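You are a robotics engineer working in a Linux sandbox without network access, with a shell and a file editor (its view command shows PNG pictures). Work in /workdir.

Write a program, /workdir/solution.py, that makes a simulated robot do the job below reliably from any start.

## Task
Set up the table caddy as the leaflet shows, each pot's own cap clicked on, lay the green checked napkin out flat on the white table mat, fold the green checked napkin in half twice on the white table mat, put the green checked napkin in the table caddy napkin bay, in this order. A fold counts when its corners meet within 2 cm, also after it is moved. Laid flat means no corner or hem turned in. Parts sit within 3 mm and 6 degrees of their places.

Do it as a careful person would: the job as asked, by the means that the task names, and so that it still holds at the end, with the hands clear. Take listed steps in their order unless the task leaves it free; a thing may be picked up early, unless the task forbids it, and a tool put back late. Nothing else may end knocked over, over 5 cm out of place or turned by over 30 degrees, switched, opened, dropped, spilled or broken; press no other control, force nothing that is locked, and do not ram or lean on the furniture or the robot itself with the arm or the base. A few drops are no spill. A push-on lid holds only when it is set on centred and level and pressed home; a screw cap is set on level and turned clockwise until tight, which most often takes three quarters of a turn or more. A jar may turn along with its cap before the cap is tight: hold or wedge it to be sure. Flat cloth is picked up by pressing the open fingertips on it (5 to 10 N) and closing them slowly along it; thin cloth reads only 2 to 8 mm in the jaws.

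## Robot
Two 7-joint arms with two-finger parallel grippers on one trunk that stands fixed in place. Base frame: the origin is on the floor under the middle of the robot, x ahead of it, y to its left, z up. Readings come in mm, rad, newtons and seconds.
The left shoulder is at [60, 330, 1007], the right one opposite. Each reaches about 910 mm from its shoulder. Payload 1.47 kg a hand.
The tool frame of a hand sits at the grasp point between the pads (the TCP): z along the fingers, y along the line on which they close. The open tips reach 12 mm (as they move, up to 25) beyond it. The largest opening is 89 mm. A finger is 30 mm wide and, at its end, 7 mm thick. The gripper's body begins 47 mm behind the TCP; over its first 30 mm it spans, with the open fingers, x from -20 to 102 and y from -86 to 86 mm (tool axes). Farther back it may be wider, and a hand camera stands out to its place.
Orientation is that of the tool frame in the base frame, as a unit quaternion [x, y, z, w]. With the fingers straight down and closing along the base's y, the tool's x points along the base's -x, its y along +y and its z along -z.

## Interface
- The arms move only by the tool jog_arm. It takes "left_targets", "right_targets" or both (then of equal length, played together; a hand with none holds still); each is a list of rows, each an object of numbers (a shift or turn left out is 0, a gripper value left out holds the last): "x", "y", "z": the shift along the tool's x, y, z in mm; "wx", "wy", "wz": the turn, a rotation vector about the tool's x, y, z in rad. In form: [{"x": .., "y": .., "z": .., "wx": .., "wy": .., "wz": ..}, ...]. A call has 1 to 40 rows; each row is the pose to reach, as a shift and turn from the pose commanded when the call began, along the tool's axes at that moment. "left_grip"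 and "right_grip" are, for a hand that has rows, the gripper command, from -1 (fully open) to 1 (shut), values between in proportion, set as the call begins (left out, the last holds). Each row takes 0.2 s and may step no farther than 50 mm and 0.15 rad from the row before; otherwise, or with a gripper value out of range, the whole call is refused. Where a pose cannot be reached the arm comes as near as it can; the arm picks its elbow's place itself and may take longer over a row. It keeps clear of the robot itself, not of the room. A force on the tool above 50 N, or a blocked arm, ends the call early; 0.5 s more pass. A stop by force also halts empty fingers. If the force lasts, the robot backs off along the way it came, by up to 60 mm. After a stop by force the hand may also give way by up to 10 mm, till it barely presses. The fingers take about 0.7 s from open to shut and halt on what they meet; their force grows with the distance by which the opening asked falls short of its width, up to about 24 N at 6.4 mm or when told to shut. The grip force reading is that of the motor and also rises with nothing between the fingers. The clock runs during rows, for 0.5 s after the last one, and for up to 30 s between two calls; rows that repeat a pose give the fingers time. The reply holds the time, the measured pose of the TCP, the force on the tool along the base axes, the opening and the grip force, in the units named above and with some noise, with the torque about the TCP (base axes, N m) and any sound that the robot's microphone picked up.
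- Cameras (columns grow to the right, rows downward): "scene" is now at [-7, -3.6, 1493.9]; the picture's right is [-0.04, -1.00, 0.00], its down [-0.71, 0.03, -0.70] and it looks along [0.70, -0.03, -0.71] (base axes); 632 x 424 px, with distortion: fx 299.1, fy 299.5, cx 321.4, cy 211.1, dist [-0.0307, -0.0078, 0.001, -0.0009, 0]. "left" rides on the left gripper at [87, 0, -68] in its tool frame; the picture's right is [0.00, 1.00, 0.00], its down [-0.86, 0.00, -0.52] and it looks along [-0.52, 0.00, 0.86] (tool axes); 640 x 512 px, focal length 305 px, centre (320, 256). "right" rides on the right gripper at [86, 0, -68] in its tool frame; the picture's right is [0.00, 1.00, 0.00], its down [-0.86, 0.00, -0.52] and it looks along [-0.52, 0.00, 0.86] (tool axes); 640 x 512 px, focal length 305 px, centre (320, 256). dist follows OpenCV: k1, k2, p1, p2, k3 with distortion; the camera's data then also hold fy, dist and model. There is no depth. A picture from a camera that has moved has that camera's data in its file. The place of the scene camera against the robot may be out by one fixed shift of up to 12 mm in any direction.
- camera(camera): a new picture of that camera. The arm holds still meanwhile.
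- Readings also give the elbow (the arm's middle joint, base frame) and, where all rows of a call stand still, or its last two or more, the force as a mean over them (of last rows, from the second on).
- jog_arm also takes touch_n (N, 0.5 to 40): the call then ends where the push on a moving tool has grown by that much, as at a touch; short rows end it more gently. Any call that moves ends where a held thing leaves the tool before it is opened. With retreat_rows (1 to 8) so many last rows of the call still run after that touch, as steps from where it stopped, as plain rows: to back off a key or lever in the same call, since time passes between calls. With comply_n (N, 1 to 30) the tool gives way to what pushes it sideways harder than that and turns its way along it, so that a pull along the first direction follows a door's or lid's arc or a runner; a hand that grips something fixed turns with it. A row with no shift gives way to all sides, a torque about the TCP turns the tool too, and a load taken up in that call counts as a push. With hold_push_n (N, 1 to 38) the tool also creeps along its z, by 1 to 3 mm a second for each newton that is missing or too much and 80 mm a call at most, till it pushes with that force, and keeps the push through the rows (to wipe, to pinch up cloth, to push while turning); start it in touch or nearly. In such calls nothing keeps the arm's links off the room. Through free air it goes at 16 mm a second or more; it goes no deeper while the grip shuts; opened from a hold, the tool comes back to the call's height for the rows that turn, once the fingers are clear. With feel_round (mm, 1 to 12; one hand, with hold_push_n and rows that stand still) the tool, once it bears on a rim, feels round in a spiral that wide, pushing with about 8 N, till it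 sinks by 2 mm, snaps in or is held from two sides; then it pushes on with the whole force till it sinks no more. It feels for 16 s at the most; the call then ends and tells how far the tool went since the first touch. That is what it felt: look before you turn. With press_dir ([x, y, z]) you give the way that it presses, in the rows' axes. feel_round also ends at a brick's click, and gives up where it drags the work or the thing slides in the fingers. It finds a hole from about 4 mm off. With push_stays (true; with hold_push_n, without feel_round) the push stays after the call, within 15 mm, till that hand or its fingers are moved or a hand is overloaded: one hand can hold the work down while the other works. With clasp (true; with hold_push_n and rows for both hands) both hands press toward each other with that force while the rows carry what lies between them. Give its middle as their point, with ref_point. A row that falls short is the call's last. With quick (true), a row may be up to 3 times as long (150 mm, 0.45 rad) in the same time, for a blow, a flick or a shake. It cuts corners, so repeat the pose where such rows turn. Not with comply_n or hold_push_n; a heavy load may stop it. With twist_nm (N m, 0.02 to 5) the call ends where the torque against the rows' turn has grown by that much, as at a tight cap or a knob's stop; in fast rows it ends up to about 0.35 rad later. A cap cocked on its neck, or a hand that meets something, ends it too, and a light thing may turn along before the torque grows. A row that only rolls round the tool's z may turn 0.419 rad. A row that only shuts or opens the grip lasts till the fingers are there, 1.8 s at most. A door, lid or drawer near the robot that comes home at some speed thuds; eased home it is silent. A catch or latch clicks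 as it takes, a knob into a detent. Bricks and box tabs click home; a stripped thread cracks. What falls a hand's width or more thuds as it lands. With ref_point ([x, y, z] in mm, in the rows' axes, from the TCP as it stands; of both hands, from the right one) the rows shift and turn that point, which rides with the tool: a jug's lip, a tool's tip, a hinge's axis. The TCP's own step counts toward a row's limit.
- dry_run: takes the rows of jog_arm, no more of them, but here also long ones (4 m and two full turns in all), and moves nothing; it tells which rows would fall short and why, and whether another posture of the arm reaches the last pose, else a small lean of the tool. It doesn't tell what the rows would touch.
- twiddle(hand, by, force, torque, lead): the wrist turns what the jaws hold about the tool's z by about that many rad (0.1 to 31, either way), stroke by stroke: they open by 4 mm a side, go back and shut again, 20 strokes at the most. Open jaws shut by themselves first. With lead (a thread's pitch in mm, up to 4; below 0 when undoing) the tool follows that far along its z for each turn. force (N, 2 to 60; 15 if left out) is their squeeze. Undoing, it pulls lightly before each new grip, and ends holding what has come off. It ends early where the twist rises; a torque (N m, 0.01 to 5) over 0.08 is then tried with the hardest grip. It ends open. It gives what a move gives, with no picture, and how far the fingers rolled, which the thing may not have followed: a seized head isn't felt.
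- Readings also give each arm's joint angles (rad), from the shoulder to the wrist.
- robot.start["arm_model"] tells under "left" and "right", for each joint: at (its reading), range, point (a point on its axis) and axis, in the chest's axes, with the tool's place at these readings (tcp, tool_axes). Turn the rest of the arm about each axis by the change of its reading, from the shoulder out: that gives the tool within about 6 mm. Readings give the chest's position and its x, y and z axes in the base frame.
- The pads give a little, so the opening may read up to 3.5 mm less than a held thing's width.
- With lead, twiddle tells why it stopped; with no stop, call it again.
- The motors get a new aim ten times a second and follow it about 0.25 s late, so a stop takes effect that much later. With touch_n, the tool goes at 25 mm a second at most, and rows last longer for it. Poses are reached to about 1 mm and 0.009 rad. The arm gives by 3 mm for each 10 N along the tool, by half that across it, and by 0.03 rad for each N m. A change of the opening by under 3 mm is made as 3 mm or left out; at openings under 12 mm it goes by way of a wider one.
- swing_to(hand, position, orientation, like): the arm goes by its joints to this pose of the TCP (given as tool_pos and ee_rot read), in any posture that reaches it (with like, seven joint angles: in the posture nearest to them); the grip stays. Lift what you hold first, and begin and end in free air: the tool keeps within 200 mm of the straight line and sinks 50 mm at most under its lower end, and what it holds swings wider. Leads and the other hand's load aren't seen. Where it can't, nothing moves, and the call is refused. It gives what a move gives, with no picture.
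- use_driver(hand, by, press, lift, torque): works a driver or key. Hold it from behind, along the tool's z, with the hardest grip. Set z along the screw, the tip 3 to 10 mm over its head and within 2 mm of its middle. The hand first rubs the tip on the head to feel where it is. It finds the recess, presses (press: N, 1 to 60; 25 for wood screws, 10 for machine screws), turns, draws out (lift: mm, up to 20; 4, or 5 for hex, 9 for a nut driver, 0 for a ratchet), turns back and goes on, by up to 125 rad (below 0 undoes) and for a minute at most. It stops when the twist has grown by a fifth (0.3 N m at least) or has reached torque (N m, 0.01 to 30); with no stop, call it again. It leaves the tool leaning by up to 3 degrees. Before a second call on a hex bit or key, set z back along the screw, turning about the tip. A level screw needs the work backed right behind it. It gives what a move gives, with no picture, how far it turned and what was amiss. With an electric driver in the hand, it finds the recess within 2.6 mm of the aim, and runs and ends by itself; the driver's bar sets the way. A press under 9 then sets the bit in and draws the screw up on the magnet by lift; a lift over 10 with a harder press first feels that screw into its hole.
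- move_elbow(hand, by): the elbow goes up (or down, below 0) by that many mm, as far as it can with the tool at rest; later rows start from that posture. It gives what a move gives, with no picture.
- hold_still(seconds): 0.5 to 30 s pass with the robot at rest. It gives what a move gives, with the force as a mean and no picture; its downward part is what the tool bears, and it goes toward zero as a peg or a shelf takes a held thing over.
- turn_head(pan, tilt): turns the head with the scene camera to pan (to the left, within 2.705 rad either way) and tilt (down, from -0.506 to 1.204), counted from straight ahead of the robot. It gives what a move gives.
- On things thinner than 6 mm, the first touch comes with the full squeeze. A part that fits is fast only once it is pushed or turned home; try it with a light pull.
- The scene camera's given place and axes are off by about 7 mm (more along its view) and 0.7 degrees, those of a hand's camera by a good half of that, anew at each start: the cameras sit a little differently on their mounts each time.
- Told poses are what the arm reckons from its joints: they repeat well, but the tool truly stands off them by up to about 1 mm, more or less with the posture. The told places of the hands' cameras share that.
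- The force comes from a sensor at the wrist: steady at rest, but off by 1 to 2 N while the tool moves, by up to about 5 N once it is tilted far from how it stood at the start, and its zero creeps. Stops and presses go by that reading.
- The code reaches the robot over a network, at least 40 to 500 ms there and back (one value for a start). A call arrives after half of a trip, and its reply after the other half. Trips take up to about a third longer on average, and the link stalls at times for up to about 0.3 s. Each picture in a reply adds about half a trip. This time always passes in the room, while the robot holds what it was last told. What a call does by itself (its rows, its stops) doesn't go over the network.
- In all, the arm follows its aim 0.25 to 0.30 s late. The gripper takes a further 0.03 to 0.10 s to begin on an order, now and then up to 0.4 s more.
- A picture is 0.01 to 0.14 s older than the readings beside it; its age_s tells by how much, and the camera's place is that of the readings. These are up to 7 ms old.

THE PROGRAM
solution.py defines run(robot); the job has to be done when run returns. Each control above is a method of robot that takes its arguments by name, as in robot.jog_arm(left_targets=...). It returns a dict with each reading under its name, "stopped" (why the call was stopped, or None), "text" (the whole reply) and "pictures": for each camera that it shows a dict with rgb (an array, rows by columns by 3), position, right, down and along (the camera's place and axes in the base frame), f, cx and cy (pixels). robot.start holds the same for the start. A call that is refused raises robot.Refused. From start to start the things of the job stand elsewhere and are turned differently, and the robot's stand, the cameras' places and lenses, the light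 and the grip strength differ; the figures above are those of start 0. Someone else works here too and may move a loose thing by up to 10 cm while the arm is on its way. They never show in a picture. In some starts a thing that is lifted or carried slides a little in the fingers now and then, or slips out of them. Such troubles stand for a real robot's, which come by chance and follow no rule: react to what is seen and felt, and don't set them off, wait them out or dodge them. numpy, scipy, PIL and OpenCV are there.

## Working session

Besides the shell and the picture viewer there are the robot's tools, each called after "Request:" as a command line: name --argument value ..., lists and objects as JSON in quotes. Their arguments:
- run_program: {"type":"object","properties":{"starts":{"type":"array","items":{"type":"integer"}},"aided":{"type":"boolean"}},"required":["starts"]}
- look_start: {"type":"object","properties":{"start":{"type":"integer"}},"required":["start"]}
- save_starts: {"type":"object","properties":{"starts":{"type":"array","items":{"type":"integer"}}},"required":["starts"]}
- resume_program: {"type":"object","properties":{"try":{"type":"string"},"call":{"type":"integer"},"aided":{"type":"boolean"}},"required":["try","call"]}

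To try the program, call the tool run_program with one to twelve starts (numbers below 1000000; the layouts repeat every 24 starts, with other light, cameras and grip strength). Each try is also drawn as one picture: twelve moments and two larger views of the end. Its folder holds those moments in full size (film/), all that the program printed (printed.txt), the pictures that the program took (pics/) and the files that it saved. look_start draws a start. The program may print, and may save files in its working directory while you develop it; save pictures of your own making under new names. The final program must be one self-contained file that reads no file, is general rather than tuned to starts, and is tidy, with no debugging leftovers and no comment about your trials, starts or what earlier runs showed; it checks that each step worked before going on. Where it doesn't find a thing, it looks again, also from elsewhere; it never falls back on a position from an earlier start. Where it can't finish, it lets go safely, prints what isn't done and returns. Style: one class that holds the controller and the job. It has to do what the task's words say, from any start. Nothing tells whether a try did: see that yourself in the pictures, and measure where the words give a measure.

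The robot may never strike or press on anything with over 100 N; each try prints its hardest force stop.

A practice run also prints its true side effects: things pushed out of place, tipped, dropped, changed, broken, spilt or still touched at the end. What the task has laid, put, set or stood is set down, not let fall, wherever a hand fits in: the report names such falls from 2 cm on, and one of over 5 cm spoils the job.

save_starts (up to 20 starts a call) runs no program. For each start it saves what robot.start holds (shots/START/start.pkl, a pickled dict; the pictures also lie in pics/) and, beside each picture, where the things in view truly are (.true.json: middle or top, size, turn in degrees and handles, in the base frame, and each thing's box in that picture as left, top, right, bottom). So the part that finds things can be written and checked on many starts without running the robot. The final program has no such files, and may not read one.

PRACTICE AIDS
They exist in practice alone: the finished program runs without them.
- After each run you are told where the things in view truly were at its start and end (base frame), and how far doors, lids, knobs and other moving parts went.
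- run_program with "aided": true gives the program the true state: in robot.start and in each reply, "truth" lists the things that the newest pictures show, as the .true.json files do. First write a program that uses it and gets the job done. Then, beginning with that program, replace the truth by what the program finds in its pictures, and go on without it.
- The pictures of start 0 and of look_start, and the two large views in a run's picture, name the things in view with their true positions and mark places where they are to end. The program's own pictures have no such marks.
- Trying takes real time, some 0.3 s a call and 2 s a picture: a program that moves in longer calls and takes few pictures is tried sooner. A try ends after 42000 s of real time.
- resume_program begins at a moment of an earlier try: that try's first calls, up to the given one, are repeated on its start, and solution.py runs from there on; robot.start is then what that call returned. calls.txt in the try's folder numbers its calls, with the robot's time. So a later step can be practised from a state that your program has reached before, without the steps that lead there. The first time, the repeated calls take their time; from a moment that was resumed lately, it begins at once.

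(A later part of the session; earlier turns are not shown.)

```bash
cd /workdir && cat src/c_sight.py src/d_caddy.py
```

```text
    # ------------------------------------------------------------------ sight

    def look(self):
        """A picture from the right hand's camera, with the log of its colours and the hand's state."""
        told = self.call('camera', camera=RIGHT)['pictures'][RIGHT]
        return self.remounted({
            'told': np.array([told[k] for k in ('position', 'right', 'down', 'along')], float),
            'lens': np.array([[told['f'], 0, told['cx']], [0, told.get('fy', told['f']), told['cy']], [0, 0, 1]]),
            'dist': np.array(told.get('dist', np.zeros(5)), float),
            'log': np.log(cv2.GaussianBlur(told['rgb'].astype(np.float32), (0, 0), 0.7) + 12),
            'hand': self.frame(RIGHT), 'opening': self.width(RIGHT)}, self.mount)

    @staticmethod
    def remounted(pic, mount):
        """The picture with its camera's place corrected by a shift and a turn (as a shift at 300 mm)."""
        axes = pic['told'][1:]
        return {**pic, 'eye': pic['told'][0] + mount[:3] @ axes,
                'axes': Rotation.from_rotvec(mount[3:] / 300).as_matrix() @ axes}

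    @staticmethod
    def view_from(eye, yaw, lean=31):
        """The pose that puts the camera at a place; with the full lean it looks straight down."""
        q = pose(eye, eye[2], yaw, lean * toward(yaw))
        return moved(q, -attitude(q).apply(CAMERA))

    @staticmethod
    def project(pic, points):
        seen = (points - pic['eye']) @ pic['axes'].T
        x, y = (np.clip(seen[..., i] / np.maximum(seen[..., 2], 1), -2, 2) for i in (0, 1))
        k1, k2, p1, p2, k3 = pic['dist']
        r = x * x + y * y
        bent = np.stack([x * k + 2 * p1 * x * y + p2 * (r + 2 * x * x), y * k + p1 * (r + 2 * y * y) + 2 * p2 * x * y], -1)
        return bent * pic['lens'].diagonal()[:2] + pic['lens'][:2, 2]

    @staticmethod
    def rays(pic, pixels):
        flat = cv2.undistortPoints(np.asarray(pixels, float)[:, None], pic['lens'], pic['dist'])[:, 0]
        return flat @ pic['axes'][:2] + pic['axes'][2]

    @staticmethod
    def sample(image, pixels):
        pixels = np.asarray(pixels, np.float32)
        values = cv2.remap(image, pixels.reshape(-1, pixels.shape[-2], 2), None, cv2.INTER_LINEAR,
                           borderMode=cv2.BORDER_REPLICATE)
        return values.reshape(pixels.shape[:-1] + image.shape[2:])

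    def in_view(self, pic, points):
        """Which points lie in the picture and are not behind the hand's own fingers."""
        pixels = self.project(pic, points)
        rows, columns = pic['log'].shape[:2]
        clear = (pixels > 2).all(-1) & (pixels < [columns - 3, 0.91 * rows]).all(-1)
        tcp, turn = pic['hand']
        eye, way = (pic['eye'] - tcp) @ turn.as_matrix(), (points - pic['eye']) @ turn.as_matrix()
        for face in (17, 6, -6, -17):
            _, across, along = np.moveaxis(eye + way * (face - eye[0]) / np.minimum(way[..., :1], -1e-3), -1, 0)
            beside = np.abs(across) - pic['opening'] / 2
            clear &= ~((along < TIP) & (beside > -1.5) & (beside < 12 + 0.8 * (TIP - along)))
        return clear

    def plan_view(self, pic, image, z):
        """The image laid on the table grid at a height, and which of the grid the picture shows."""
        points = np.dstack([GRID, np.full(GRID.shape[:2], z)])
        return self.sample(image, self.project(pic, points)), self.in_view(pic, points)

    @staticmethod
    def tint(pic, colour):
        """How much each pixel has a part's colour, from 0 to 1."""
        red, green, blue = np.moveaxis(pic['log'], 2, 0)
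        if colour == 'white':
            share = np.minimum((blue - np.median(blue) - 0.35) / 0.2, (blue - red + 0.5) / 0.15)
        else:
            share = (red - green - 0.45) / 0.15 if colour == 'red' else (green - red - 0.02) / 0.12
        return np.clip(share, 0, 1).astype(np.float32)

    @staticmethod
    def ring_mean(plan, inner, outer):
        size = int(outer / CELL) + 1
        radius = np.hypot(*np.mgrid[-size:size + 1, -size:size + 1]) * CELL
        kernel = ((radius >= inner) & (radius <= outer)).astype(np.float32)
        return cv2.filter2D(plan.astype(np.float32), -1, kernel / kernel.sum())

    def top_map(self, pics, kind, colour, foot):
        """For each place, how well such a thing's top fits there in all pictures that show the place."""
        z, maps = foot + SHAPES[kind][-1][0][1], []
        for pic in pics:
            if kind == 'well':
                plan, shown = self.plan_view(pic, pic['log'][..., 1], z)
                fits = np.minimum(2 * (self.ring_mean(plan, 20, 25) - self.ring_mean(plan, 10, 17)), 1)
            else:
                plan, shown = self.plan_view(pic, self.tint(pic, colour), z)
                filled = cv2.morphologyEx(plan, cv2.MORPH_CLOSE, np.ones((13, 13)))
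                fits = self.ring_mean(filled, 0, 14) - 0.7 * self.ring_mean(plan, 19, 24)
            maps.append(np.where(self.ring_mean(shown, 0, 18) > 0.8, fits, 9))
        views = np.sum(np.array(maps) < 9, axis=0)
        weight = np.select([views == 0, views < min(2, len(pics))], [0, 0.3 if kind == 'pot' else 0.8], 1)
        return (np.maximum(np.min(maps, axis=0), 0) * weight).astype(np.float32)

    def outline(self, pic, kind, foot, turn):
        """Pixels along a round thing's visible edges, and their outward normals."""
        pixels, normals = np.zeros((0, 2)), np.zeros((0, 2))
        for piece in SHAPES[kind]:
            rings = foot + turn.apply(np.vstack([radius * CIRCLE + z * UP for radius, z in piece]))
            hull = cv2.convexHull(self.project(pic, rings).astype(np.float32))[:, 0]
            sides = np.roll(hull, -1, axis=0) - hull
            ends = np.r_[0, np.cumsum(np.linalg.norm(sides, axis=1))]
            walked = np.arange(0, ends[-1], 2.5)
            side = np.searchsorted(ends, walked, 'right') - 1
            along = sides[side] / np.diff(ends)[side, None]
            edge, outward = hull[side] + along * (walked - ends[side])[:, None], along[:, ::-1] * [1, -1]
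            bare = (pixels @ outward.T - (edge * outward).sum(1) > -1).any(1)
            pixels, normals = np.vstack([pixels[bare], edge]), np.vstack([normals[bare], outward])
        return pixels, normals

    def fit(self, pic, kind, foot, reach, rise=0., turn=Rotation.identity()):
        """Move a thing's outline onto the picture's edges. Returns its foot and the edges' support."""
        guess = foot = np.array(foot, float)
        for scale in (1, 0.4, 0.12):
            if not self.in_view(pic, foot + turn.apply(SHAPES[kind][-1][0][1] * UP + 12 * CIRCLE)).any():
                return foot, 0.
            pixels, normals = self.outline(pic, kind, foot, turn)
            sight = foot + turn.apply(0.7 * SHAPES[kind][0][-1][1] * UP) - pic['eye']
            depth = sight @ pic['axes'][2]
            points = pic['eye'] + self.rays(pic, pixels) * depth
            shown = self.in_view(pic, points)
            if shown.mean() < 0.5:
                return foot, 0.
            pixels, normals, points = pixels[shown], normals[shown], points[shown]
            slopes = np.array([((self.project(pic, points + axis) - pixels) * normals).sum(1) for axis in np.eye(3)])
            steps = np.linspace(-scale, scale, 15)
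            shifts = np.stack(np.meshgrid(steps * reach, steps * reach, steps * rise if rise else 0), -1).reshape(-1, 3)
            shifts[:, :2] += shifts[:, 2:] * sight[:2] / sight[2]
            offsets = shifts @ slopes
            line = np.arange(offsets.min() - 1, offsets.max() + 1, 0.25)
            half = max(0.7, reach * scale * pic['lens'][0, 0] / depth / 7)
            outer, inner = (self.sample(pic['log'], pixels[:, None] + (line + d)[:, None] * normals[:, None])
                            for d in (half, -half))
            contrast = np.linalg.norm(outer - inner, axis=2)
            edges = contrast / (contrast + 0.3)
            support = edges[np.arange(len(pixels)), np.rint((offsets - line[0]) * 4).astype(int)].mean(1)
            best = np.argmax(support - 0.005 * np.linalg.norm(foot + shifts - guess, axis=1))
            foot = foot + shifts[best]
        return foot, support[best]

    def match(self, pic, kind, colour, foot, reach, rise=0.):
        """The foot of such a thing near a place, and by how much the picture bears it out."""
        foot, support = self.fit(pic, kind, foot, reach, rise)
        top = foot + SHAPES[kind][-1][0][1] * UP

        def ring(image, radius):
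            return self.sample(image, self.project(pic, top + radius * CIRCLE)).mean()

        if kind == 'well':
            likely = ring(pic['log'][..., 1], 22) - ring(pic['log'][..., 1], 15) > 0.2
        else:
            likely = ring(self.tint(pic, colour), 13.3) > 0.3
        return foot, max(support - 0.27, 0) if likely else 0

    def confirm(self, pic, kind, colour, foot, reach=7., rise=0.):
        """The thing's exact foot if the picture shows it near there, else None."""
        foot, merit = self.match(pic, kind, colour, foot, reach, rise)
        return foot if merit else None

    def hole_heading(self, pic, colour, foot):
        """The direction from a cap's middle to its hole, or to one of its ring of holes."""
        count, distance = CAP_HOLES[colour]
        ring = np.c_[toward(np.arange(360.)).T, np.zeros(360)]
        points = foot + 14 * UP + (distance + np.linspace(-1, 1, 5))[:, None, None] * ring
        shade = self.sample(pic['log'].mean(2), self.project(pic, points)).mean(0).reshape(count, -1).mean(0)
        return float(np.argmin(gaussian_filter1d(shade, 6, mode='wrap') - gaussian_filter1d(shade, 25, mode='wrap')))

    # ------------------------------------------------------------------ finding the caddy and its parts

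    def slot(self, index, kind=None):
        """The foot of what tops a well, or of such a thing once it is there."""
        middle, inward = self.caddy
        z = {'well': RIM, 'sunk pot': FLOOR, 'cap': CAP_SEAT}[kind or self.slots[index]]
        return np.r_[middle + (1 - index) * WELL_PITCH * toward(inward + 90), z]

    def find_caddy(self, pics):
        """Search for the row of wells, with what stands in them. Returns whether it was found."""
        feet = {'well': RIM, 'sunk pot': FLOOR, 'cap': CAP_SEAT}
        maps = [self.top_map(pics, kind, colour, feet[kind]) for kind, colour in zip(self.slots, COLOURS)]
        best = (0.3, None)
        for inward in range(-60, 61, 2):
            dx, dy = toward(inward + 90) * WELL_PITCH / CELL
            row = np.prod([cv2.warpAffine(m, np.array([[1, 0, k * dy], [0, 1, k * dx]]), m.shape[::-1])
                           for m, k in zip(maps, (-1, 0, 1))], axis=0) ** (1 / 3)
            if row.max() > best[0]:
                best = (row.max(), (GRID.reshape(-1, 2)[row.argmax()], inward))
        if best[1] is None:
            return False
        self.caddy = best[1]
        return any(self.track_caddy(pic, 2) for pic in pics)

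    def track_caddy(self, pic, least):
        """Correct the caddy's place if the picture shows at least so many wells' tops near it."""
        found = {i: self.confirm(pic, self.slots[i], COLOURS[i], self.slot(i)) for i in range(3)}
        found = {i: foot[:2] for i, foot in found.items() if foot is not None}
        if len(found) < least:
            return False
        inward = heading(found[min(found)] - found[max(found)]) - 90 if len(found) > 1 else self.caddy[1]
        self.caddy = (np.mean([xy - (1 - i) * WELL_PITCH * toward(inward + 90) for i, xy in found.items()], axis=0), inward)
        return True

    def find_parts(self, pics):
        """Search for the pots and caps that are still loose."""
        self.parts = {}
        for index, colour in enumerate(COLOURS):
            pot = self.slot(index)
            for kind in {'well': ('pot', 'cap'), 'sunk pot': ('cap',), 'cap': ()}[self.slots[index]]:
                tops = self.top_map(pics, kind, colour, BOARD)
                tops[np.linalg.norm(GRID - pot[:2], axis=2) < 35] = 0
                best = 0
                for _ in range(5):
                    likeness, foot = tops.max(), np.r_[GRID.reshape(-1, 2)[tops.argmax()], BOARD]
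                    tops[np.linalg.norm(GRID - foot[:2], axis=2) < 25] = 0
                    found = [self.match(pic, kind, colour, foot, 10) for pic in pics if likeness > 0.25]
                    merit = likeness * sum(merit for _, merit in found)
                    if merit > best:
                        best, self.parts[kind, colour] = merit, np.median([f for f, m in found if m], axis=0)
                pot = self.parts.get((kind, colour), pot)

    def calibrate(self, pics):
        """Work out how the camera sits on the hand from how the wells and parts agree between pictures."""
        things = [('well', None, self.slot(i)) for i in range(3)] + [(*key, foot) for key, foot in self.parts.items()]
        feet = np.array([foot for _, _, foot in things])
        tops = np.array([SHAPES[kind][0][-1][1] * UP for kind, _, _ in things])
        for reach in (10, 4):
            sightings = []
            for pic in (self.remounted(p, self.mount) for p in pics):
                found = {i: self.confirm(pic, kind, colour, feet[i], reach) for i, (kind, colour, _) in enumerate(things)
                         if self.in_view(pic, feet[i] + tops[i] + 20 * CIRCLE).all()}
                sightings += [(pic, i, self.project(pic, foot + tops[i])) for i, foot in found.items() if foot is not None]

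            def misfit(v):
                points = np.c_[v[6:].reshape(-1, 2), feet[:, 2]] + tops
                return np.concatenate([v[:6] / 15] + [self.project(self.remounted(pic, v[:6]), points[i]) - pixel
                                                      for pic, i, pixel in sightings])

            solution = least_squares(misfit, np.r_[self.mount, feet[:, :2].ravel()], loss='soft_l1', f_scale=0.5).x
            self.mount, feet[:, :2] = solution[:6], solution[6:].reshape(-1, 2)

    def survey(self, need=None):
        """Look at the caddy and the loose parts from three sides, and from elsewhere while one is missing."""
        self.rise([RIGHT], 880)
        for aside in ((0, 0), (0, -90), (10, 130), (-50, 290)):
            pics = []
            for eye, yaw, lean in (((660, -340, 1060), -70, 31), ((720, -460, 1040), 0, 22), ((690, -270, 1060), 90, 22)):
                self.move({RIGHT: [self.view_from(moved(np.array(eye, float), aside), yaw, lean)]},
                          None if self.carried else WIDE, span=None)
                pics.append(self.look())
            if not self.find_caddy(pics) and (need is None or self.caddy is None):
                continue
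            self.find_parts(pics)
            if not self.mount.any():
                self.calibrate(pics)
                pics = [self.remounted(pic, self.mount) for pic in pics]
                self.find_caddy(pics)
                self.find_parts(pics)
            if need is None or need in self.parts:
                return
        raise RuntimeError('the %s was not found' % (' '.join(need[::-1]) if need else 'caddy'))

    # ------------------------------------------------------------------ pots and caps

    def grip_pose(self, point, goal, turn):
        """The least tilted pose that grips a round part at a point and, turned, also reaches its goal."""
        for tilt in range(0, 36, 2):
            for swerve in (0, -15, 15, -30, -45, -60):
                yaw = self.board_yaw + swerve
                ends = [pose(p, p[2], a, tilt * toward(a)) for p, a in ((point, yaw), (goal, yaw + turn))]
                if all(self.posture(RIGHT, raised(q, dz))[0] < 618 for q in ends for dz in (0, 90)):
                    return ends[0]
        raise RuntimeError('a part is out of reach')

    def wanted_turn(self, pic=None, colour=None, foot=None, usual=None):
        """How far a part is to be turned: from the board's way to the caddy's, a cap with its holes in line."""
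        usual = self.caddy[1] + 90 - self.board_yaw if usual is None else usual
        if pic is None:
            return usual
        holes = self.caddy[1] - 90 - self.hole_heading(pic, colour, foot)
        return usual + wrap(holes - usual, 360 / CAP_HOLES[colour][0])

    def held_foot(self):
        tcp, turn = self.frame(RIGHT)
        return tcp + turn.apply(self.carried[0])

    def carrying_pose(self, foot, turn=0.):
        """The pose that brings the held part's foot to a place, turned about the vertical."""
        q = self.at(RIGHT)
        q = pose(foot, foot[2], q[3] + turn, np.linalg.norm(q[4:]) * toward(heading(q[4:]) + turn))
        return moved(q, attitude(q).apply(TIP * UP - self.carried[0]))

    def check_held(self):
        if not 30 < self.width(RIGHT) < 40:
            raise RuntimeError('the part is not in the fingers')

    def pick_part(self, kind, colour):
        """Grip a loose pot or cap. Returns how far it is to be turned."""
        if (kind, colour) not in self.parts:
            self.survey((kind, colour))
        foot = self.parts.pop((kind, colour))
        hold = (27 if kind == 'pot' else 2) * UP
        goal = self.slot(COLOURS.index(colour), 'sunk pot' if kind == 'pot' else 'cap') + hold
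        turn = self.wanted_turn()
        q = self.grip_pose(foot + hold, goal, turn)
        hover = pose(q, foot[2] + (100 if kind == 'pot' else 75), q[3], q[4:])
        self.rise([RIGHT], 850)
        self.move({RIGHT: [pose(q, max(hover[2], 850), q[3], q[4:]), hover]}, 58, span=None)
        pic = self.look()
        foot = self.confirm(pic, kind, colour, foot, 8, 12)
        if foot is None:
            raise RuntimeError(f'the {colour} {kind} is not where it was seen')
        level = min((TABLE, BOARD, RIM), key=lambda z: abs(z - foot[2]))
        if abs(level - foot[2]) < 5:
            foot = pic['eye'] + (foot - pic['eye']) * (level - pic['eye'][2]) / (foot[2] - pic['eye'][2])
            foot = self.fit(pic, kind, foot, 3)[0]
        if kind == 'cap':
            turn = self.wanted_turn(pic, colour, foot)
        q = self.grip_pose(foot + hold, goal, turn)
        q = raised(q, 0 if kind == 'pot' else 13 * np.sin(np.radians(np.linalg.norm(q[4:]))))
        self.move({RIGHT: [raised(q, 45 if kind == 'pot' else 24)]}, step=30, span=None)
        if kind == 'pot':
            blocked = self.shift({RIGHT: q[:3] - self.at(RIGHT)[:3]}, 8, touch_n=5)
        else:
            self.shift({RIGHT: q[:3] - self.at(RIGHT)[:3] - (8 if foot[2] < RIM + 5 else 0) * UP}, 12, touch_n=3)
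            blocked = self.at(RIGHT)[2] > q[2] + 5
            if foot[2] < RIM + 5:
                self.shift({RIGHT: 3.5 * UP})
        if blocked:
            raise RuntimeError(f'the fingers met something above the {colour} {kind}')
        self.grip(RIGHT, 0)
        self.check_held()
        tcp, tool = self.frame(RIGHT)
        self.carried = (tool.inv().apply(foot - tcp) * [1, 0, 1], q)
        return turn

    def carry(self, foot, turn, low):
        """Take the held part to a place, at the low height where no pot stands in the way."""
        start = self.held_foot()
        way = np.linspace(start[:2], foot[:2], 30)
        pots = [xy for (kind, _), xy in self.parts.items() if kind == 'pot']
        pots += [self.slot(i) for i in range(3) if self.slots[i] != 'well']
        z = 826 if any(gap(p, pot) < 50 for p in way for pot in pots) else low
        self.move({RIGHT: [self.carrying_pose(np.r_[start[:2], max(z, start[2])]),
                           self.carrying_pose(np.r_[foot[:2], z], turn)]}, step=35, span=None)
        self.check_held()

    def seat_part(self, kind, colour, turn):
        """Put the held pot in its well, or the held cap on its pot, and let go."""
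        index = COLOURS.index(colour)
        rim, seat, push = (RIM, FLOOR, 6) if kind == 'pot' else (FLOOR + 60, CAP_SEAT + 1, 13)
        yaw = self.at(RIGHT)[3] + turn - self.caddy[1]
        for _ in range(4):
            aim = yaw + self.caddy[1]
            self.carry(self.slot(index)[:2] - 34 * toward(aim), aim - self.at(RIGHT)[3], rim + 20)
            pic = self.look()
            target = self.confirm(pic, self.slots[index], colour, self.slot(index), 9)
            if target is None:
                self.survey()
                self.move({RIGHT: [pose(self.slot(index), 900, aim, np.linalg.norm(self.carried[1][4:]) * toward(aim))]}, span=None)
                continue
            self.track_caddy(pic, 1)
            foot, support = self.fit(pic, kind, self.held_foot(), 6, 9)
            if support > 0.25:
                tcp, tool = self.frame(RIGHT)
                self.carried = (tool.inv().apply(foot - tcp), self.carried[1])
            turn = self.wanted_turn(pic, colour, foot, 0.) if kind == 'cap' else 0.
            self.move({RIGHT: [self.carrying_pose(np.r_[target[:2], z], turn) for z in (foot[2], rim + 4)]}, step=25, span=None)
            self.shift({RIGHT: np.r_[target[:2], seat - 4] - self.held_foot()}, 9, touch_n=push)
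            if self.held_foot()[2] > seat + 4:
                self.shift({RIGHT: 0 * UP}, 2, hold_push_n=max(push, 10), press_dir=self.press_down(RIGHT), feel_round=4)
            self.check_held()
            if self.held_foot()[2] < seat + 4:
                self.grip(RIGHT, 52)
                self.carried = None
                return
        raise RuntimeError(f'the {colour} {kind} did not go into its place')

    def put_pot(self, colour):
        index = COLOURS.index(colour)
        self.seat_part('pot', colour, self.pick_part('pot', colour))
        self.rise([RIGHT], 850)
        if self.confirm(self.look(), 'sunk pot', colour, self.slot(index, 'sunk pot'), 6) is None:
            raise RuntimeError(f'the {colour} pot is not standing in its well')
        self.slots[index] = 'sunk pot'

    def put_cap(self, colour):
        """Set a cap on its pot, turn its holes in line and press it till it clicks."""
        index = COLOURS.index(colour)
        turn = self.pick_part('cap', colour)
        self.heard_snap = False
        self.seat_part('cap', colour, turn)
        q = self.at(RIGHT)
        for tries_left in (2, 1, 0):
            self.rise([RIGHT], 860)
            pic = self.look()
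            foot = self.confirm(pic, 'cap', colour, self.slot(index, 'cap') + UP, 6)
            if foot is None:
                raise RuntimeError(f'the {colour} cap is not sitting on its pot')
            turn = self.wanted_turn(pic, colour, foot, 0.)
            if abs(turn) < 3.5 or not tries_left:
                break
            self.move({RIGHT: [pose(foot, q[2] + dz, q[3], q[4:]) for dz in (30, 0)]}, step=25, span=None)
            self.grip(RIGHT, 0)
            q = pose(foot, q[2], q[3] + turn, np.linalg.norm(q[4:]) * toward(heading(q[4:]) + turn))
            self.move({RIGHT: [q]}, span=None)
            self.grip(RIGHT, 52)
        self.move({RIGHT: [pose(foot, foot[2] + dz, q[3]) for dz in (45, 19)]}, 0, step=25, span=625, wait=2)
        for force in (30, 40, 40):
            self.shift({RIGHT: -24 * UP}, 14, touch_n=force)
            pressed = self.at(RIGHT)[2] < CAP_SEAT + 18
            if self.heard_snap:
                break
        self.rise([RIGHT], 860)
        if not (self.heard_snap and pressed):
            self.parts['cap', colour] = foot
            raise RuntimeError(f'the {colour} cap did not click on')
        self.slots[index] = 'cap'
```

```bash
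cd /workdir && cat tools/stage.py tools/multi.py tools/corners.py | head -120; ls runs/024_start0; cat runs/024_start0/log.txt | cut -c1-200 | tail -48
```

```text
import sys,glob,re,ast
# stage.py RUN starts(comma) regex : compact log lines
for s in sys.argv[2].split(','):
    print('==',s)
    for l in open(glob.glob(f'/workdir/runs/{int(sys.argv[1]):03d}_start{s}')[0]+'/log.txt'):
        if re.search(sys.argv[3],l):
            l=re.sub(r'\.0\b','',l.strip()); l=re.sub(r' t=\d+| e=-?\d+|napkin ','',l).replace(', ',',')
            print(' ',l[:int(sys.argv[4]) if len(sys.argv)>4 else 170])
import sys,glob,pickle,cv2,numpy as np,re
sys.path.insert(0,'/workdir/tools')
from geo import *
# multi.py run cols scale mode idx...   (mode: raw | ortho) rows=idx, cols=starts
run=sys.argv[1]; cols=int(sys.argv[2]); sc=float(sys.argv[3]); mode=sys.argv[4]
a=run.split('_')
ds=sorted(glob.glob(f'/workdir/runs/{int(a[0]):03d}_*'),key=lambda d:int(re.findall(r'\d+',d)[-1]))
if len(a)>1: ds=[d for d in ds if d.split('start')[-1] in a[1:]]
ims=[]
for key in sys.argv[5:]:
  for d in ds:
    fs=sorted(glob.glob(d+'/p[0-9]*.pkl'),key=lambda f:int(re.findall(r'/p(\d+)',f)[-1]))
    if key.lstrip('-').isdigit(): sel=[fs[int(key)-(int(key)>0)]] if abs(int(key))<=len(fs) else []
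    elif key.endswith('$'): sel=[f for f in fs if key[:-1] in f.split('/')[-1]][-1:]
    else: sel=[f for f in fs if key in f.split('/')[-1]]
    for f in sel:
        D=pickle.load(open(f,'rb'))
        if mode!='raw':
            box=(490,950,-130,450) if mode=='ortho' else tuple(map(int,mode.split(',')))
            c=ortho(D['pic'],*box,743,sc)[:,:,::-1].copy()
            for t in D.get('truth') or []:
                for i,q in enumerate(t.get('own_corners',[])):
                    uv=(int((box[3]-q[1])*sc),int((box[1]-q[0])*sc)); cv2.circle(c,uv,3,(0,0,255),-1); cv2.putText(c,str(i),uv,0,0.5,(0,0,255),1)
        else:
            im=D['pic']['rgb'][:,:,::-1]
            c=np.zeros((512,640,3),np.uint8); c[:im.shape[0],:im.shape[1]]=im
            c=cv2.resize(c,None,fx=sc,fy=sc,interpolation=cv2.INTER_CUBIC if sc>1 else cv2.INTER_AREA)
        cv2.putText(c,d.split('start')[-1]+' '+f.split('/')[-1][:-4],(4,16),0,0.55,(0,255,255),1); ims.append(c)
while len(ims)%cols: ims.append(ims[0]*0)
cv2.imwrite('/workdir/view/a.png',np.vstack([np.hstack(ims[i:i+cols]) for i in range(0,len(ims),cols)]))
import sys,glob,re,ast,numpy as np
# corners.py RUN names... : per start, lies_open and corner spread for the named looks
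run=int(sys.argv[1])
for d in sorted(glob.glob(f'/workdir/runs/{run:03d}_*'),key=lambda d:int(re.findall(r'\d+',d)[-1])):
    out=[]
    for l in open(d+'/log.txt'):
        m=re.match(r'\s+napkin (\S+) (\[\[.*\]\]) (\S+) (\S+)',l)
        if m and m[1] in sys.argv[2:]:
            K=np.array(ast.literal_eval(m[2])); D=np.linalg.norm(K[:,None]-K[None],axis=2)
            pr=min(max(D[0,1],D[2,3]),max(D[0,3],D[1,2]))
            out.append(f"{m[1]} {m[3]} top{float(m[4])-740:.0f} pairs{pr:.0f} all{D.max():.0f}")
    print(d.split('start')[-1],' | '.join(out))
calls.txt
film.png
log.txt
p01_survey.pkl
p02_survey.pkl
p03_survey.pkl
p04_look_down.pkl
p05_look_down.pkl
p06_kite.pkl
p07_mid.pkl
p08_Shang.pkl
p09_laid.pkl
p10_flat.pkl
p11_Shang.pkl
p12_laid.pkl
p13_flat.pkl
p14_fold1.pkl
p15_turned.pkl
p16_edge2.pkl
p17_Sscoop.pkl
p18_Sfold_again.pkl
p19_fold2.pkl
p20_edge.pkl
p21_Sscoop.pkl
p22_put_in_bay.pkl
p23_Sput_in_bay.pkl
p24_end.pkl
printed.txt
solution.py
#103 t=266 move<hover l[576,107,756,90,0,0] w=0.0 Fz=-0.2 e=237 r[575,-11,754,-90,0,0] w=0.0 Fz=0.0 e=-87
#104 t=268 shift<press_on l[577,106,742,90,0,0] w=0.0 Fz=0.3 e=234
#105 t=270 shift<press_on r[576,-10,742,-90,0,0] w=0.0 Fz=1.5 e=-86
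#106 t=271 shift<press_on l[578,106,742,90,0,0] w=0.0 Fz=7.8 e=233 r[576,-10,742,-90,0,0] w=0.0 Fz=5.3 e=-86
#107 t=273 move<drag l[531,107,742,90,0,0] w=0.0 Fz=6.4 e=239 r[531,-11,742,-90,0,0] w=0.0 Fz=6.1 e=-84
#108 t=275 shift<rise l[528,108,820,90,0,0] w=0.0 Fz=-0.4 e=259 r[529,-11,821,-90,0,0] w=0.0 Fz=0.3 e=-101
#109 t=278 swing<park l[681,390,900,0,0,0] w=0.0 Fz=-0.3 e=347
#110 t=282 move<look_down r[617,13,1006,45,16,18] w=88.8 Fz=-0.3 e=-205
   look p16_edge2 after #111
   napkin edge2 [[492.0, -29.0, 736.0], [492.0, -31.0, 737.0], [825.0, -28.0, 744.0], [824.0, -29.0, 741.0]] 0.51 747.0
   CORNERS [[[499.0, 129.0], [499.0, -33.0]], [[825.0, 131.0], [825.0, -31.0]]] [[1.0, 3.0], [1.0, 3.0]]
#112 t=287 swing<scoop r[488,-16,860,-82,49,18] w=88.8 Fz=0.1 e=-197
#113 t=290 swing<scoop l[491,112,858,90,50,0] w=0.0 Fz=-2.2 e=178
#114 t=291 move<scoop l[491,112,787,90,50,0] w=52.1 Fz=-2.4 e=134 r[488,-16,790,-83,49,18] w=52.1 Fz=-0.4 e=-139
#115 t=295 move<scoop l[521,113,761,90,50,0] w=52.1 Fz=-2.2 e=124 r[518,-16,764,-82,48,18] w=52.1 Fz=-0.1 e=-121
#116 t=296 shift<scoop l[521,113,761,90,50,0] w=1.9 Fz=-2.2 e=124 r[518,-16,764,-83,49,18] w=1.9 Fz=-0.3 e=-121
   napkin Sscoop [[513.0, -27.0, 768.0], [509.0, -25.0, 772.0], [825.0, -28.0, 744.0], [824.0, -29.0, 741.0]] 0.49 772.0
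#117 t=302 move<fold_again l[789,116,761,90,22,0] w=1.9 Fz=-1.2 e=167 r[788,-13,761,-87,21,16] w=1.9 Fz=2.5 e=-245
   napkin Sfold_again [[786.0, -24.0, 767.0], [785.0, -22.0, 772.0], [829.0, -26.0, 749.0], [828.0, -27.0, 741.0]] 0.26 776.0
#118 t=306 move<fold_again l[757,115,870,90,22,0] w=24.0 Fz=-1.3 e=169 r[757,-13,868,-87,22,17] w=24.0 Fz=0.0 e=-261
#119 t=309 swing<park l[680,390,901,0,0,0] w=24.0 Fz=-0.2 e=350
#120 t=313 move<look_down r[667,14,1007,45,22,22] w=88.8 Fz=0.0 e=-329
   look p19_fold2 after #121
   napkin fold2 [[822.0, -24.0, 745.0], [827.0, -22.0, 745.0], [829.0, -27.0, 744.0], [828.0, -27.0, 741.0]] 0.26 755.0
   CORNERS [[[661.0, 132.0], [661.0, -36.0]], [[835.0, 138.0], [817.0, -30.0]]] [[1.0, 3.0], [10.0, 1.0]]
#122 t=318 move<hover r[704,49,757,-90,15,-1] w=0.0 Fz=-0.2 e=-186
#123 t=320 shift<press_on r[704,49,743,-90,15,-1] w=0.0 Fz=0.6 e=-184
#124 t=322 shift<press_on r[705,50,743,-90,15,0] w=0.0 Fz=4.7 e=-184
#125 t=325 move<drag r[531,49,743,-90,15,0] w=0.0 Fz=6.2 e=-192
#126 t=327 shift<rise r[530,48,820,-90,15,0] w=0.0 Fz=0.0 e=-216
#127 t=331 move<look_down r[547,15,1007,45,4,9] w=88.8 Fz=-0.7 e=-281
   look p20_edge after #128
   napkin edge [[648.0, -24.0, 745.0], [654.0, -22.0, 745.0], [656.0, -27.0, 744.0], [655.0, -27.0, 741.0]] 0.27 754.0
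   CORNERS [[[483.0, 129.0], [491.0, -38.0]], [[650.0, 140.0], [632.0, -29.0]]] [[2.0, 1.0], [8.0, 1.0]]
#129 t=336 swing<scoop r[490,50,858,-87,50,6] w=88.8 Fz=-0.4 e=-101
#130 t=337 move<scoop r[490,51,788,-88,50,5] w=52.1 Fz=-0.3 e=-79
#131 t=340 move<scoop r[521,51,762,-87,50,6] w=52.1 Fz=-0.1 e=-69
#132 t=342 shift<scoop r[521,51,762,-87,50,6] w=3.6 Fz=-0.2 e=-69
   napkin Sscoop [[652.0, -26.0, 745.0], [657.0, -23.0, 744.0], [658.0, -28.0, 744.0], [657.0, -28.0, 741.0]] 0.24 776.0
#133 t=347 move<put_in_bay r[735,-105,986,-6,9,5] w=3.6 Fz=0.0 e=-219
   look p22_put_in_bay after #134
   napkin put_in_bay [[793.0, -128.0, 847.0], [798.0, -137.0, 841.0], [785.0, -156.0, 835.0], [776.0, -166.0, 840.0]] 0.07 1007.0
#135 t=354 move<put_in_bay r[717,-290,768,-4,-2,28] w=3.6 Fz=-0.4 e=-315
   napkin Sput_in_bay [[806.0, -158.0, 752.0], [804.0, -152.0, 752.0], [805.0, -153.0, 748.0], [806.0, -153.0, 747.0]] 0.24 788.0
#136 t=357 move<put_in_bay r[714,-305,880,-4,-3,28] w=29.5 Fz=-0.2 e=-330
#137 t=359 move<look_down r[670,-239,1007,45,12,21] w=88.8 Fz=-0.1 e=-300
   look p24_end after #138
   napkin end [[806.0, -158.0, 752.0], [804.0, -152.0, 752.0], [805.0, -153.0, 748.0], [806.0, -153.0, 747.0]] 0.27 758.0
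```

```bash
cd /workdir && python3 tools/stage.py 24 0,1,2,3,4,5,6,7,8,11 'napkin (edge2|fold2|edge |Sput|end|put_in)|shift<scoop r\[' 150; python3 tools/multi.py 24 5 1.0 560,920,-400,-60 end
```

```text
== 0
  edge2 [[492,-29,736],[492,-31,737],[825,-28,744],[824,-29,741]] 0.51 747
  fold2 [[822,-24,745],[827,-22,745],[829,-27,744],[828,-27,741]] 0.26 755
  edge [[648,-24,745],[654,-22,745],[656,-27,744],[655,-27,741]] 0.27 754
  #132 shift<scoop r[521,51,762,-87,50,6] w=3.6 Fz=-0.2
  put_in_bay [[793,-128,847],[798,-137,841],[785,-156,835],[776,-166,840]] 0.07 1007
  Sput_in_bay [[806,-158,752],[804,-152,752],[805,-153,748],[806,-153,747]] 0.24 788
  end [[806,-158,752],[804,-152,752],[805,-153,748],[806,-153,747]] 0.27 758
== 1
  edge2 [[491,-32,732],[495,-25,749],[822,-34,741],[822,-33,741]] 0.5 751
  fold2 [[803,-28,757],[802,-21,743],[820,-35,742],[820,-34,741]] 0.26 757
  edge [[634,-28,756],[635,-19,743],[653,-33,742],[652,-33,741]] 0.26 757
  #132 shift<scoop r[520,51,762,-88,50,6] w=13.3 Fz=0
  put_in_bay [[759,-85,847],[627,-40,748],[588,-111,741],[771,-86,839]] 0.17 1006
  Sput_in_bay [[813,-160,748],[634,-95,780],[588,-125,747],[798,-134,747]] 0.27 806
  end [[813,-160,748],[634,-95,780],[588,-125,747],[798,-134,747]] 0.28 804
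== 2
  edge2 [[490,-32,732],[485,-32,735],[818,-26,741],[821,-25,741]] 0.51 749
  fold2 [[808,-26,744],[823,-23,742],[822,-25,742],[824,-23,741]] 0.27 756
  edge [[637,-27,744],[652,-24,742],[650,-26,742],[653,-24,741]] 0.27 750
  #132 shift<scoop r[520,53,762,-88,50,6] w=12 Fz=-0.2
  put_in_bay [[827,-91,847],[725,-13,741],[676,-56,741],[844,-113,840]] 0.15 1007
  Sput_in_bay [[872,-186,751],[687,-55,750],[715,-109,741],[835,-146,752]] 0.28 821
  end [[872,-186,751],[684,-57,747],[716,-109,741],[836,-146,753]] 0.29 820
== 3
  edge2 [[489,-25,734],[489,-28,735],[821,-22,744],[820,-23,741]] 0.52 747
  fold2 [[808,-20,744],[807,-25,743],[820,-24,744],[819,-24,741]] 0.26 762
  edge [[635,-20,744],[635,-24,743],[647,-23,744],[647,-23,741]] 0.24 762
  #132 shift<scoop r[519,60,762,-88,50,6] w=3.2 Fz=-1.1
  put_in_bay [[836,-131,860],[825,-132,848],[824,-156,847],[816,-165,851]] 0.07 1014
  Sput_in_bay [[817,-157,750],[819,-156,749],[822,-154,748],[822,-155,747]] 0.23 789
  end [[817,-158,751],[819,-156,749],[822,-154,748],[822,-155,747]] 0.26 759
== 4
  edge2 [[490,-24,734],[489,-24,737],[821,-28,745],[821,-27,741]] 0.52 756
  fold2 [[806,-34,744],[807,-31,744],[821,-28,745],[821,-27,741]] 0.27 757
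  edge [[639,-29,745],[639,-27,744],[653,-24,745],[653,-23,741]] 0.27 753
  #132 shift<scoop r[520,61,762,-88,50,6] w=3.2 Fz=0
  put_in_bay [[801,-84,849],[803,-97,844],[807,-116,838],[803,-124,843]] 0.08 1007
  Sput_in_bay [[827,-122,749],[821,-120,749],[822,-117,748],[819,-117,747]] 0.24 785
  end [[827,-123,749],[821,-120,749],[822,-117,748],[819,-117,747]] 0.26 762
== 5
  edge2 [[491,-29,737],[488,-32,741],[821,-34,745],[824,-32,741]] 0.49 749
  fold2 [[810,-33,744],[812,-33,743],[819,-35,742],[822,-33,741]] 0.26 756
  edge [[639,-32,744],[642,-31,743],[648,-34,742],[652,-32,741]] 0.27 753
  #132 shift<scoop r[521,51,762,-88,50,6] w=3.1 Fz=1.2
  put_in_bay [[839,-142,857],[838,-147,848],[833,-160,844],[827,-175,850]] 0.08 1014
  Sput_in_bay [[856,-177,750],[852,-173,747],[822,-167,747],[820,-172,747]] 0.23 786
  end [[856,-178,750],[852,-173,747],[822,-167,747],[820,-172,747]] 0.25 780
== 6
  edge2 [[492,-27,740],[487,-30,742],[822,-29,741],[823,-26,741]] 0.51 749
  fold2 [[804,-27,744],[817,-26,743],[819,-30,741],[820,-28,741]] 0.26 757
  edge [[629,-25,744],[642,-24,743],[645,-28,741],[646,-25,741]] 0.26 755
  #132 shift<scoop r[519,59,762,-88,50,6] w=12 Fz=-1
  put_in_bay [[806,-77,881],[792,-80,859],[793,-85,830],[804,-77,847]] 0.08 1023
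  Sput_in_bay [[794,-142,750],[788,-135,749],[775,-110,747],[791,-120,747]] 0.23 794
  end [[794,-140,750],[788,-134,749],[775,-110,747],[791,-120,747]] 0.25 781
== 7
  edge2 [[489,4,735],[485,1,737],[820,-16,741],[821,-13,741]] 0.5 757
  fold2 [[807,-14,744],[808,-17,743],[820,-16,741],[821,-13,741]] 0.27 757
  edge [[634,-8,744],[636,-12,743],[649,-10,741],[649,-7,741]] 0.27 757
  #132 shift<scoop r[521,85,763,-88,50,6] w=3.3 Fz=0.1
  put_in_bay [[761,-70,855],[766,-80,849],[754,-86,820],[773,-90,838]] 0.08 1010
  Sput_in_bay [[810,-116,756],[809,-113,747],[772,-90,747],[789,-103,747]] 0.26 790
  end [[810,-116,756],[809,-113,747],[772,-90,747],[789,-103,747]] 0.28 769
== 8
  edge2 [[491,-24,740],[491,-30,743],[824,-29,741],[822,-27,741]] 0.51 746
  fold2 [[806,-26,744],[805,-27,743],[824,-29,742],[822,-27,741]] 0.27 760
  edge [[646,-27,744],[646,-28,743],[665,-31,742],[663,-29,741]] 0.27 760
  #132 shift<scoop r[520,51,762,-88,50,5] w=3.2 Fz=-1.5
  put_in_bay [[845,-51,890],[843,-55,882],[842,-108,842],[829,-103,845]] 0.08 1021
  Sput_in_bay [[853,-167,747],[852,-165,747],[842,-129,747],[822,-132,747]] 0.24 793
  end [[853,-167,747],[852,-165,747],[842,-129,747],[822,-132,747]] 0.26 777
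== 11
  edge2 [[491,-29,734],[486,-30,735],[818,-31,749],[822,-31,741]] 0.5 749
  fold2 [[803,-30,744],[818,-28,746],[824,-32,746],[827,-31,741]] 0.26 757
  edge [[636,-33,744],[650,-31,746],[656,-34,746],[660,-34,741]] 0.26 752
  #132 shift<scoop r[518,40,762,-88,50,5] w=2.7 Fz=-1.4
  put_in_bay [[812,-112,870],[815,-112,855],[816,-127,831],[804,-138,831]] 0.07 1011
  Sput_in_bay [[813,-163,750],[813,-153,749],[812,-130,749],[810,-132,747]] 0.25 787
  end [[813,-163,750],[813,-153,749],[812,-130,749],[810,-132,748]] 0.27 765
```

View /workdir/view/a.png

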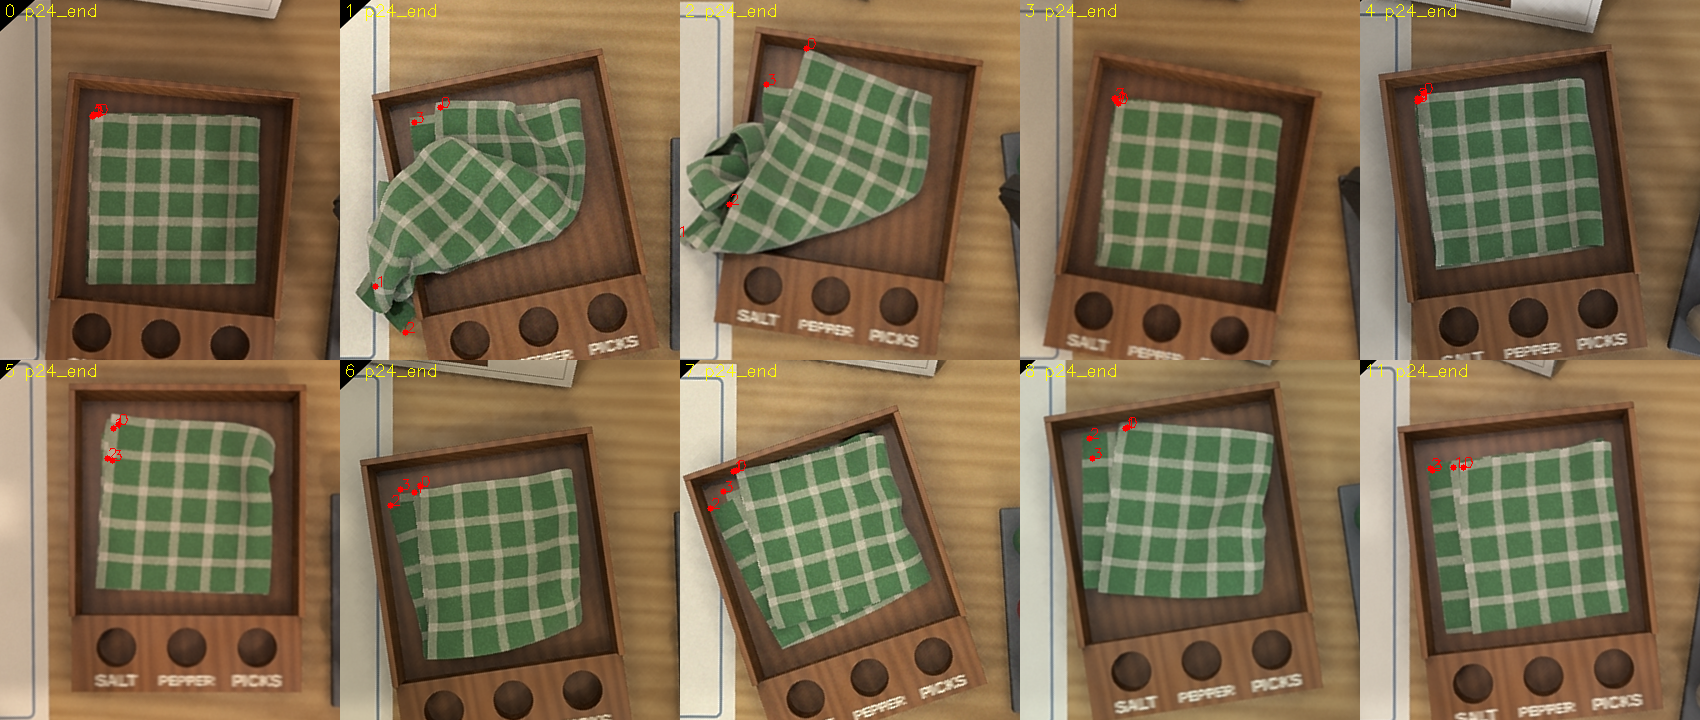

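```bash
cd /workdir && python3 tools/stage.py 24 0,1,2,3,4,5,6,7,8,11 'napkin (Sscoop|Sfold_again|fold2)|move<fold_again|shift<scoop l' 130 | grep -v 'l\[7[0-9][0-9],[0-9]*,8' | awk '/^==/{n=0} /Sscoop/{n++; if(n>1) next} {print}'; python3 tools/multi.py 24 5 1.6 630,860,-70,170 fold2
```

```text
== 0
  #116 shift<scoop l[521,113,761,90,50,0] w=1.9 Fz=-2.2 r[518,-16,764,-83,49,18] w=1.9 Fz=-0.3
  Sscoop [[513,-27,768],[509,-25,772],[825,-28,744],[824,-29,741]] 0.49 772
  #117 move<fold_again l[789,116,761,90,22,0] w=1.9 Fz=-1.2 r[788,-13,761,-87,21,16] w=1.9 Fz=2.5
  Sfold_again [[786,-24,767],[785,-22,772],[829,-26,749],[828,-27,741]] 0.26 776
  fold2 [[822,-24,745],[827,-22,745],[829,-27,744],[828,-27,741]] 0.26 755
== 1
  #116 shift<scoop l[520,119,761,90,49,0] w=2 Fz=-1.5 r[517,-18,763,-83,48,18] w=2 Fz=0
  Sscoop [[513,-27,768],[525,-16,759],[822,-34,741],[822,-33,741]] 0.48 773
  #117 move<fold_again l[782,119,761,90,19,0] w=2 Fz=-0.3 r[781,-17,759,-87,18,16] w=2 Fz=0.5
  Sfold_again [[780,-27,766],[785,-16,751],[820,-35,742],[820,-34,741]] 0.26 777
  fold2 [[803,-28,757],[802,-21,743],[820,-35,742],[820,-34,741]] 0.26 757
== 2
  #116 shift<scoop l[521,112,761,90,50,0] w=2.5 Fz=-0.8 r[518,-11,764,-83,49,18] w=2 Fz=-0.1
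  Sscoop [[511,-29,771],[508,-28,774],[818,-26,741],[821,-25,741]] 0.48 775
  #117 move<fold_again l[778,117,760,90,20,0] w=2.5 Fz=-0.1 r[780,-7,759,-87,19,16] w=2 Fz=-0.3
  Sfold_again [[777,-26,769],[776,-24,772],[822,-25,742],[824,-23,741]] 0.27 778
  fold2 [[808,-26,744],[823,-23,742],[822,-25,742],[824,-23,741]] 0.27 756
== 3
  #116 shift<scoop l[519,116,761,90,50,0] w=1.9 Fz=-0.1 r[517,-9,764,-83,49,18] w=1.9 Fz=-1.2
  Sscoop [[510,-24,769],[512,-24,769],[821,-22,744],[820,-23,741]] 0.48 777
  #117 move<fold_again l[781,118,760,90,21,0] w=1.9 Fz=-0.3 r[782,-6,759,-87,20,17] w=1.9 Fz=-0.2
  Sfold_again [[779,-21,767],[780,-20,764],[820,-24,744],[819,-24,741]] 0.26 776
  fold2 [[808,-20,744],[807,-25,743],[820,-24,744],[819,-24,741]] 0.26 762
== 4
  #116 shift<scoop l[521,128,762,90,50,0] w=2 Fz=-0.3 r[518,-5,764,-82,49,18] w=2 Fz=0.1
  Sscoop [[511,-22,770],[512,-18,769],[821,-28,745],[821,-27,741]] 0.49 774
  #117 move<fold_again l[786,122,760,90,21,0] w=2 Fz=-0.5 r[783,-12,759,-87,20,16] w=2 Fz=0.5
  Sfold_again [[779,-29,769],[781,-25,767],[821,-28,746],[821,-27,741]] 0.27 777
  fold2 [[806,-34,744],[807,-31,744],[821,-28,745],[821,-27,741]] 0.27 757
== 5
  #116 shift<scoop l[522,111,761,90,50,0] w=2.1 Fz=0.3 r[518,-12,764,-83,48,18] w=2.1 Fz=1
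  Sscoop [[511,-27,769],[513,-27,768],[821,-34,745],[824,-32,741]] 0.47 773
  #117 move<fold_again l[788,106,758,90,21,0] w=2.3 Fz=0.4 r[786,-15,760,-87,20,16] w=2.1 Fz=0.3
  Sfold_again [[782,-31,768],[784,-30,765],[819,-35,745],[822,-33,741]] 0.26 776
  fold2 [[810,-33,744],[812,-33,743],[819,-35,742],[822,-33,741]] 0.26 756
== 6
  #116 shift<scoop l[520,113,761,90,50,0] w=2 Fz=0.6 r[516,-15,763,-82,49,18] w=1.6 Fz=-0.9
  Sscoop [[518,-23,762],[507,-24,771],[822,-29,741],[823,-26,741]] 0.5 774
  #117 move<fold_again l[786,116,761,90,21,0] w=2 Fz=-0.3 r[786,-14,761,-87,20,17] w=1.6 Fz=-0.3
  Sfold_again [[787,-22,758],[782,-24,772],[819,-30,742],[820,-28,741]] 0.26 779
  fold2 [[804,-27,744],[817,-26,743],[819,-30,741],[820,-28,741]] 0.26 757
== 7
  #116 shift<scoop l[522,133,761,90,50,0] w=2.1 Fz=0 r[519,18,764,-83,49,18] w=2.1 Fz=0
  Sscoop [[510,5,772],[509,3,773],[820,-16,741],[821,-13,741]] 0.48 774
  #117 move<fold_again l[792,116,760,90,22,0] w=2.1 Fz=0.2 r[783,1,759,-87,22,16] w=2.1 Fz=0.1
  Sfold_again [[778,-12,771],[779,-14,771],[821,-15,741],[821,-13,741]] 0.26 772
  fold2 [[807,-14,744],[808,-17,743],[820,-16,741],[821,-13,741]] 0.27 757
== 8
  #116 shift<scoop l[521,115,760,90,50,0] w=2 Fz=0 r[518,-12,764,-83,48,18] w=2 Fz=-1.6
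  Sscoop [[512,-24,769],[513,-24,769],[824,-29,741],[822,-27,741]] 0.49 772
  #117 move<fold_again l[787,116,762,90,21,0] w=2 Fz=-0.3 r[784,-12,761,-87,21,16] w=2 Fz=-0.2
  Sfold_again [[781,-24,769],[782,-24,767],[824,-29,741],[822,-27,741]] 0.26 776
  fold2 [[806,-26,744],[805,-27,743],[824,-29,742],[822,-27,741]] 0.27 760
== 11
  #116 shift<scoop l[519,110,761,90,50,0] w=1.9 Fz=0.3 r[516,-14,764,-83,49,18] w=1.9 Fz=-0.9
  Sscoop [[515,-27,765],[508,-24,772],[818,-31,749],[822,-31,741]] 0.47 773
  #117 move<fold_again l[781,107,759,90,19,0] w=1.9 Fz=0.5 r[779,-15,759,-87,18,16] w=1.9 Fz=0.3
  Sfold_again [[779,-28,761],[776,-26,768],[824,-31,748],[827,-31,741]] 0.26 776
  fold2 [[803,-30,744],[818,-28,746],[824,-32,746],[827,-31,741]] 0.26 757
```

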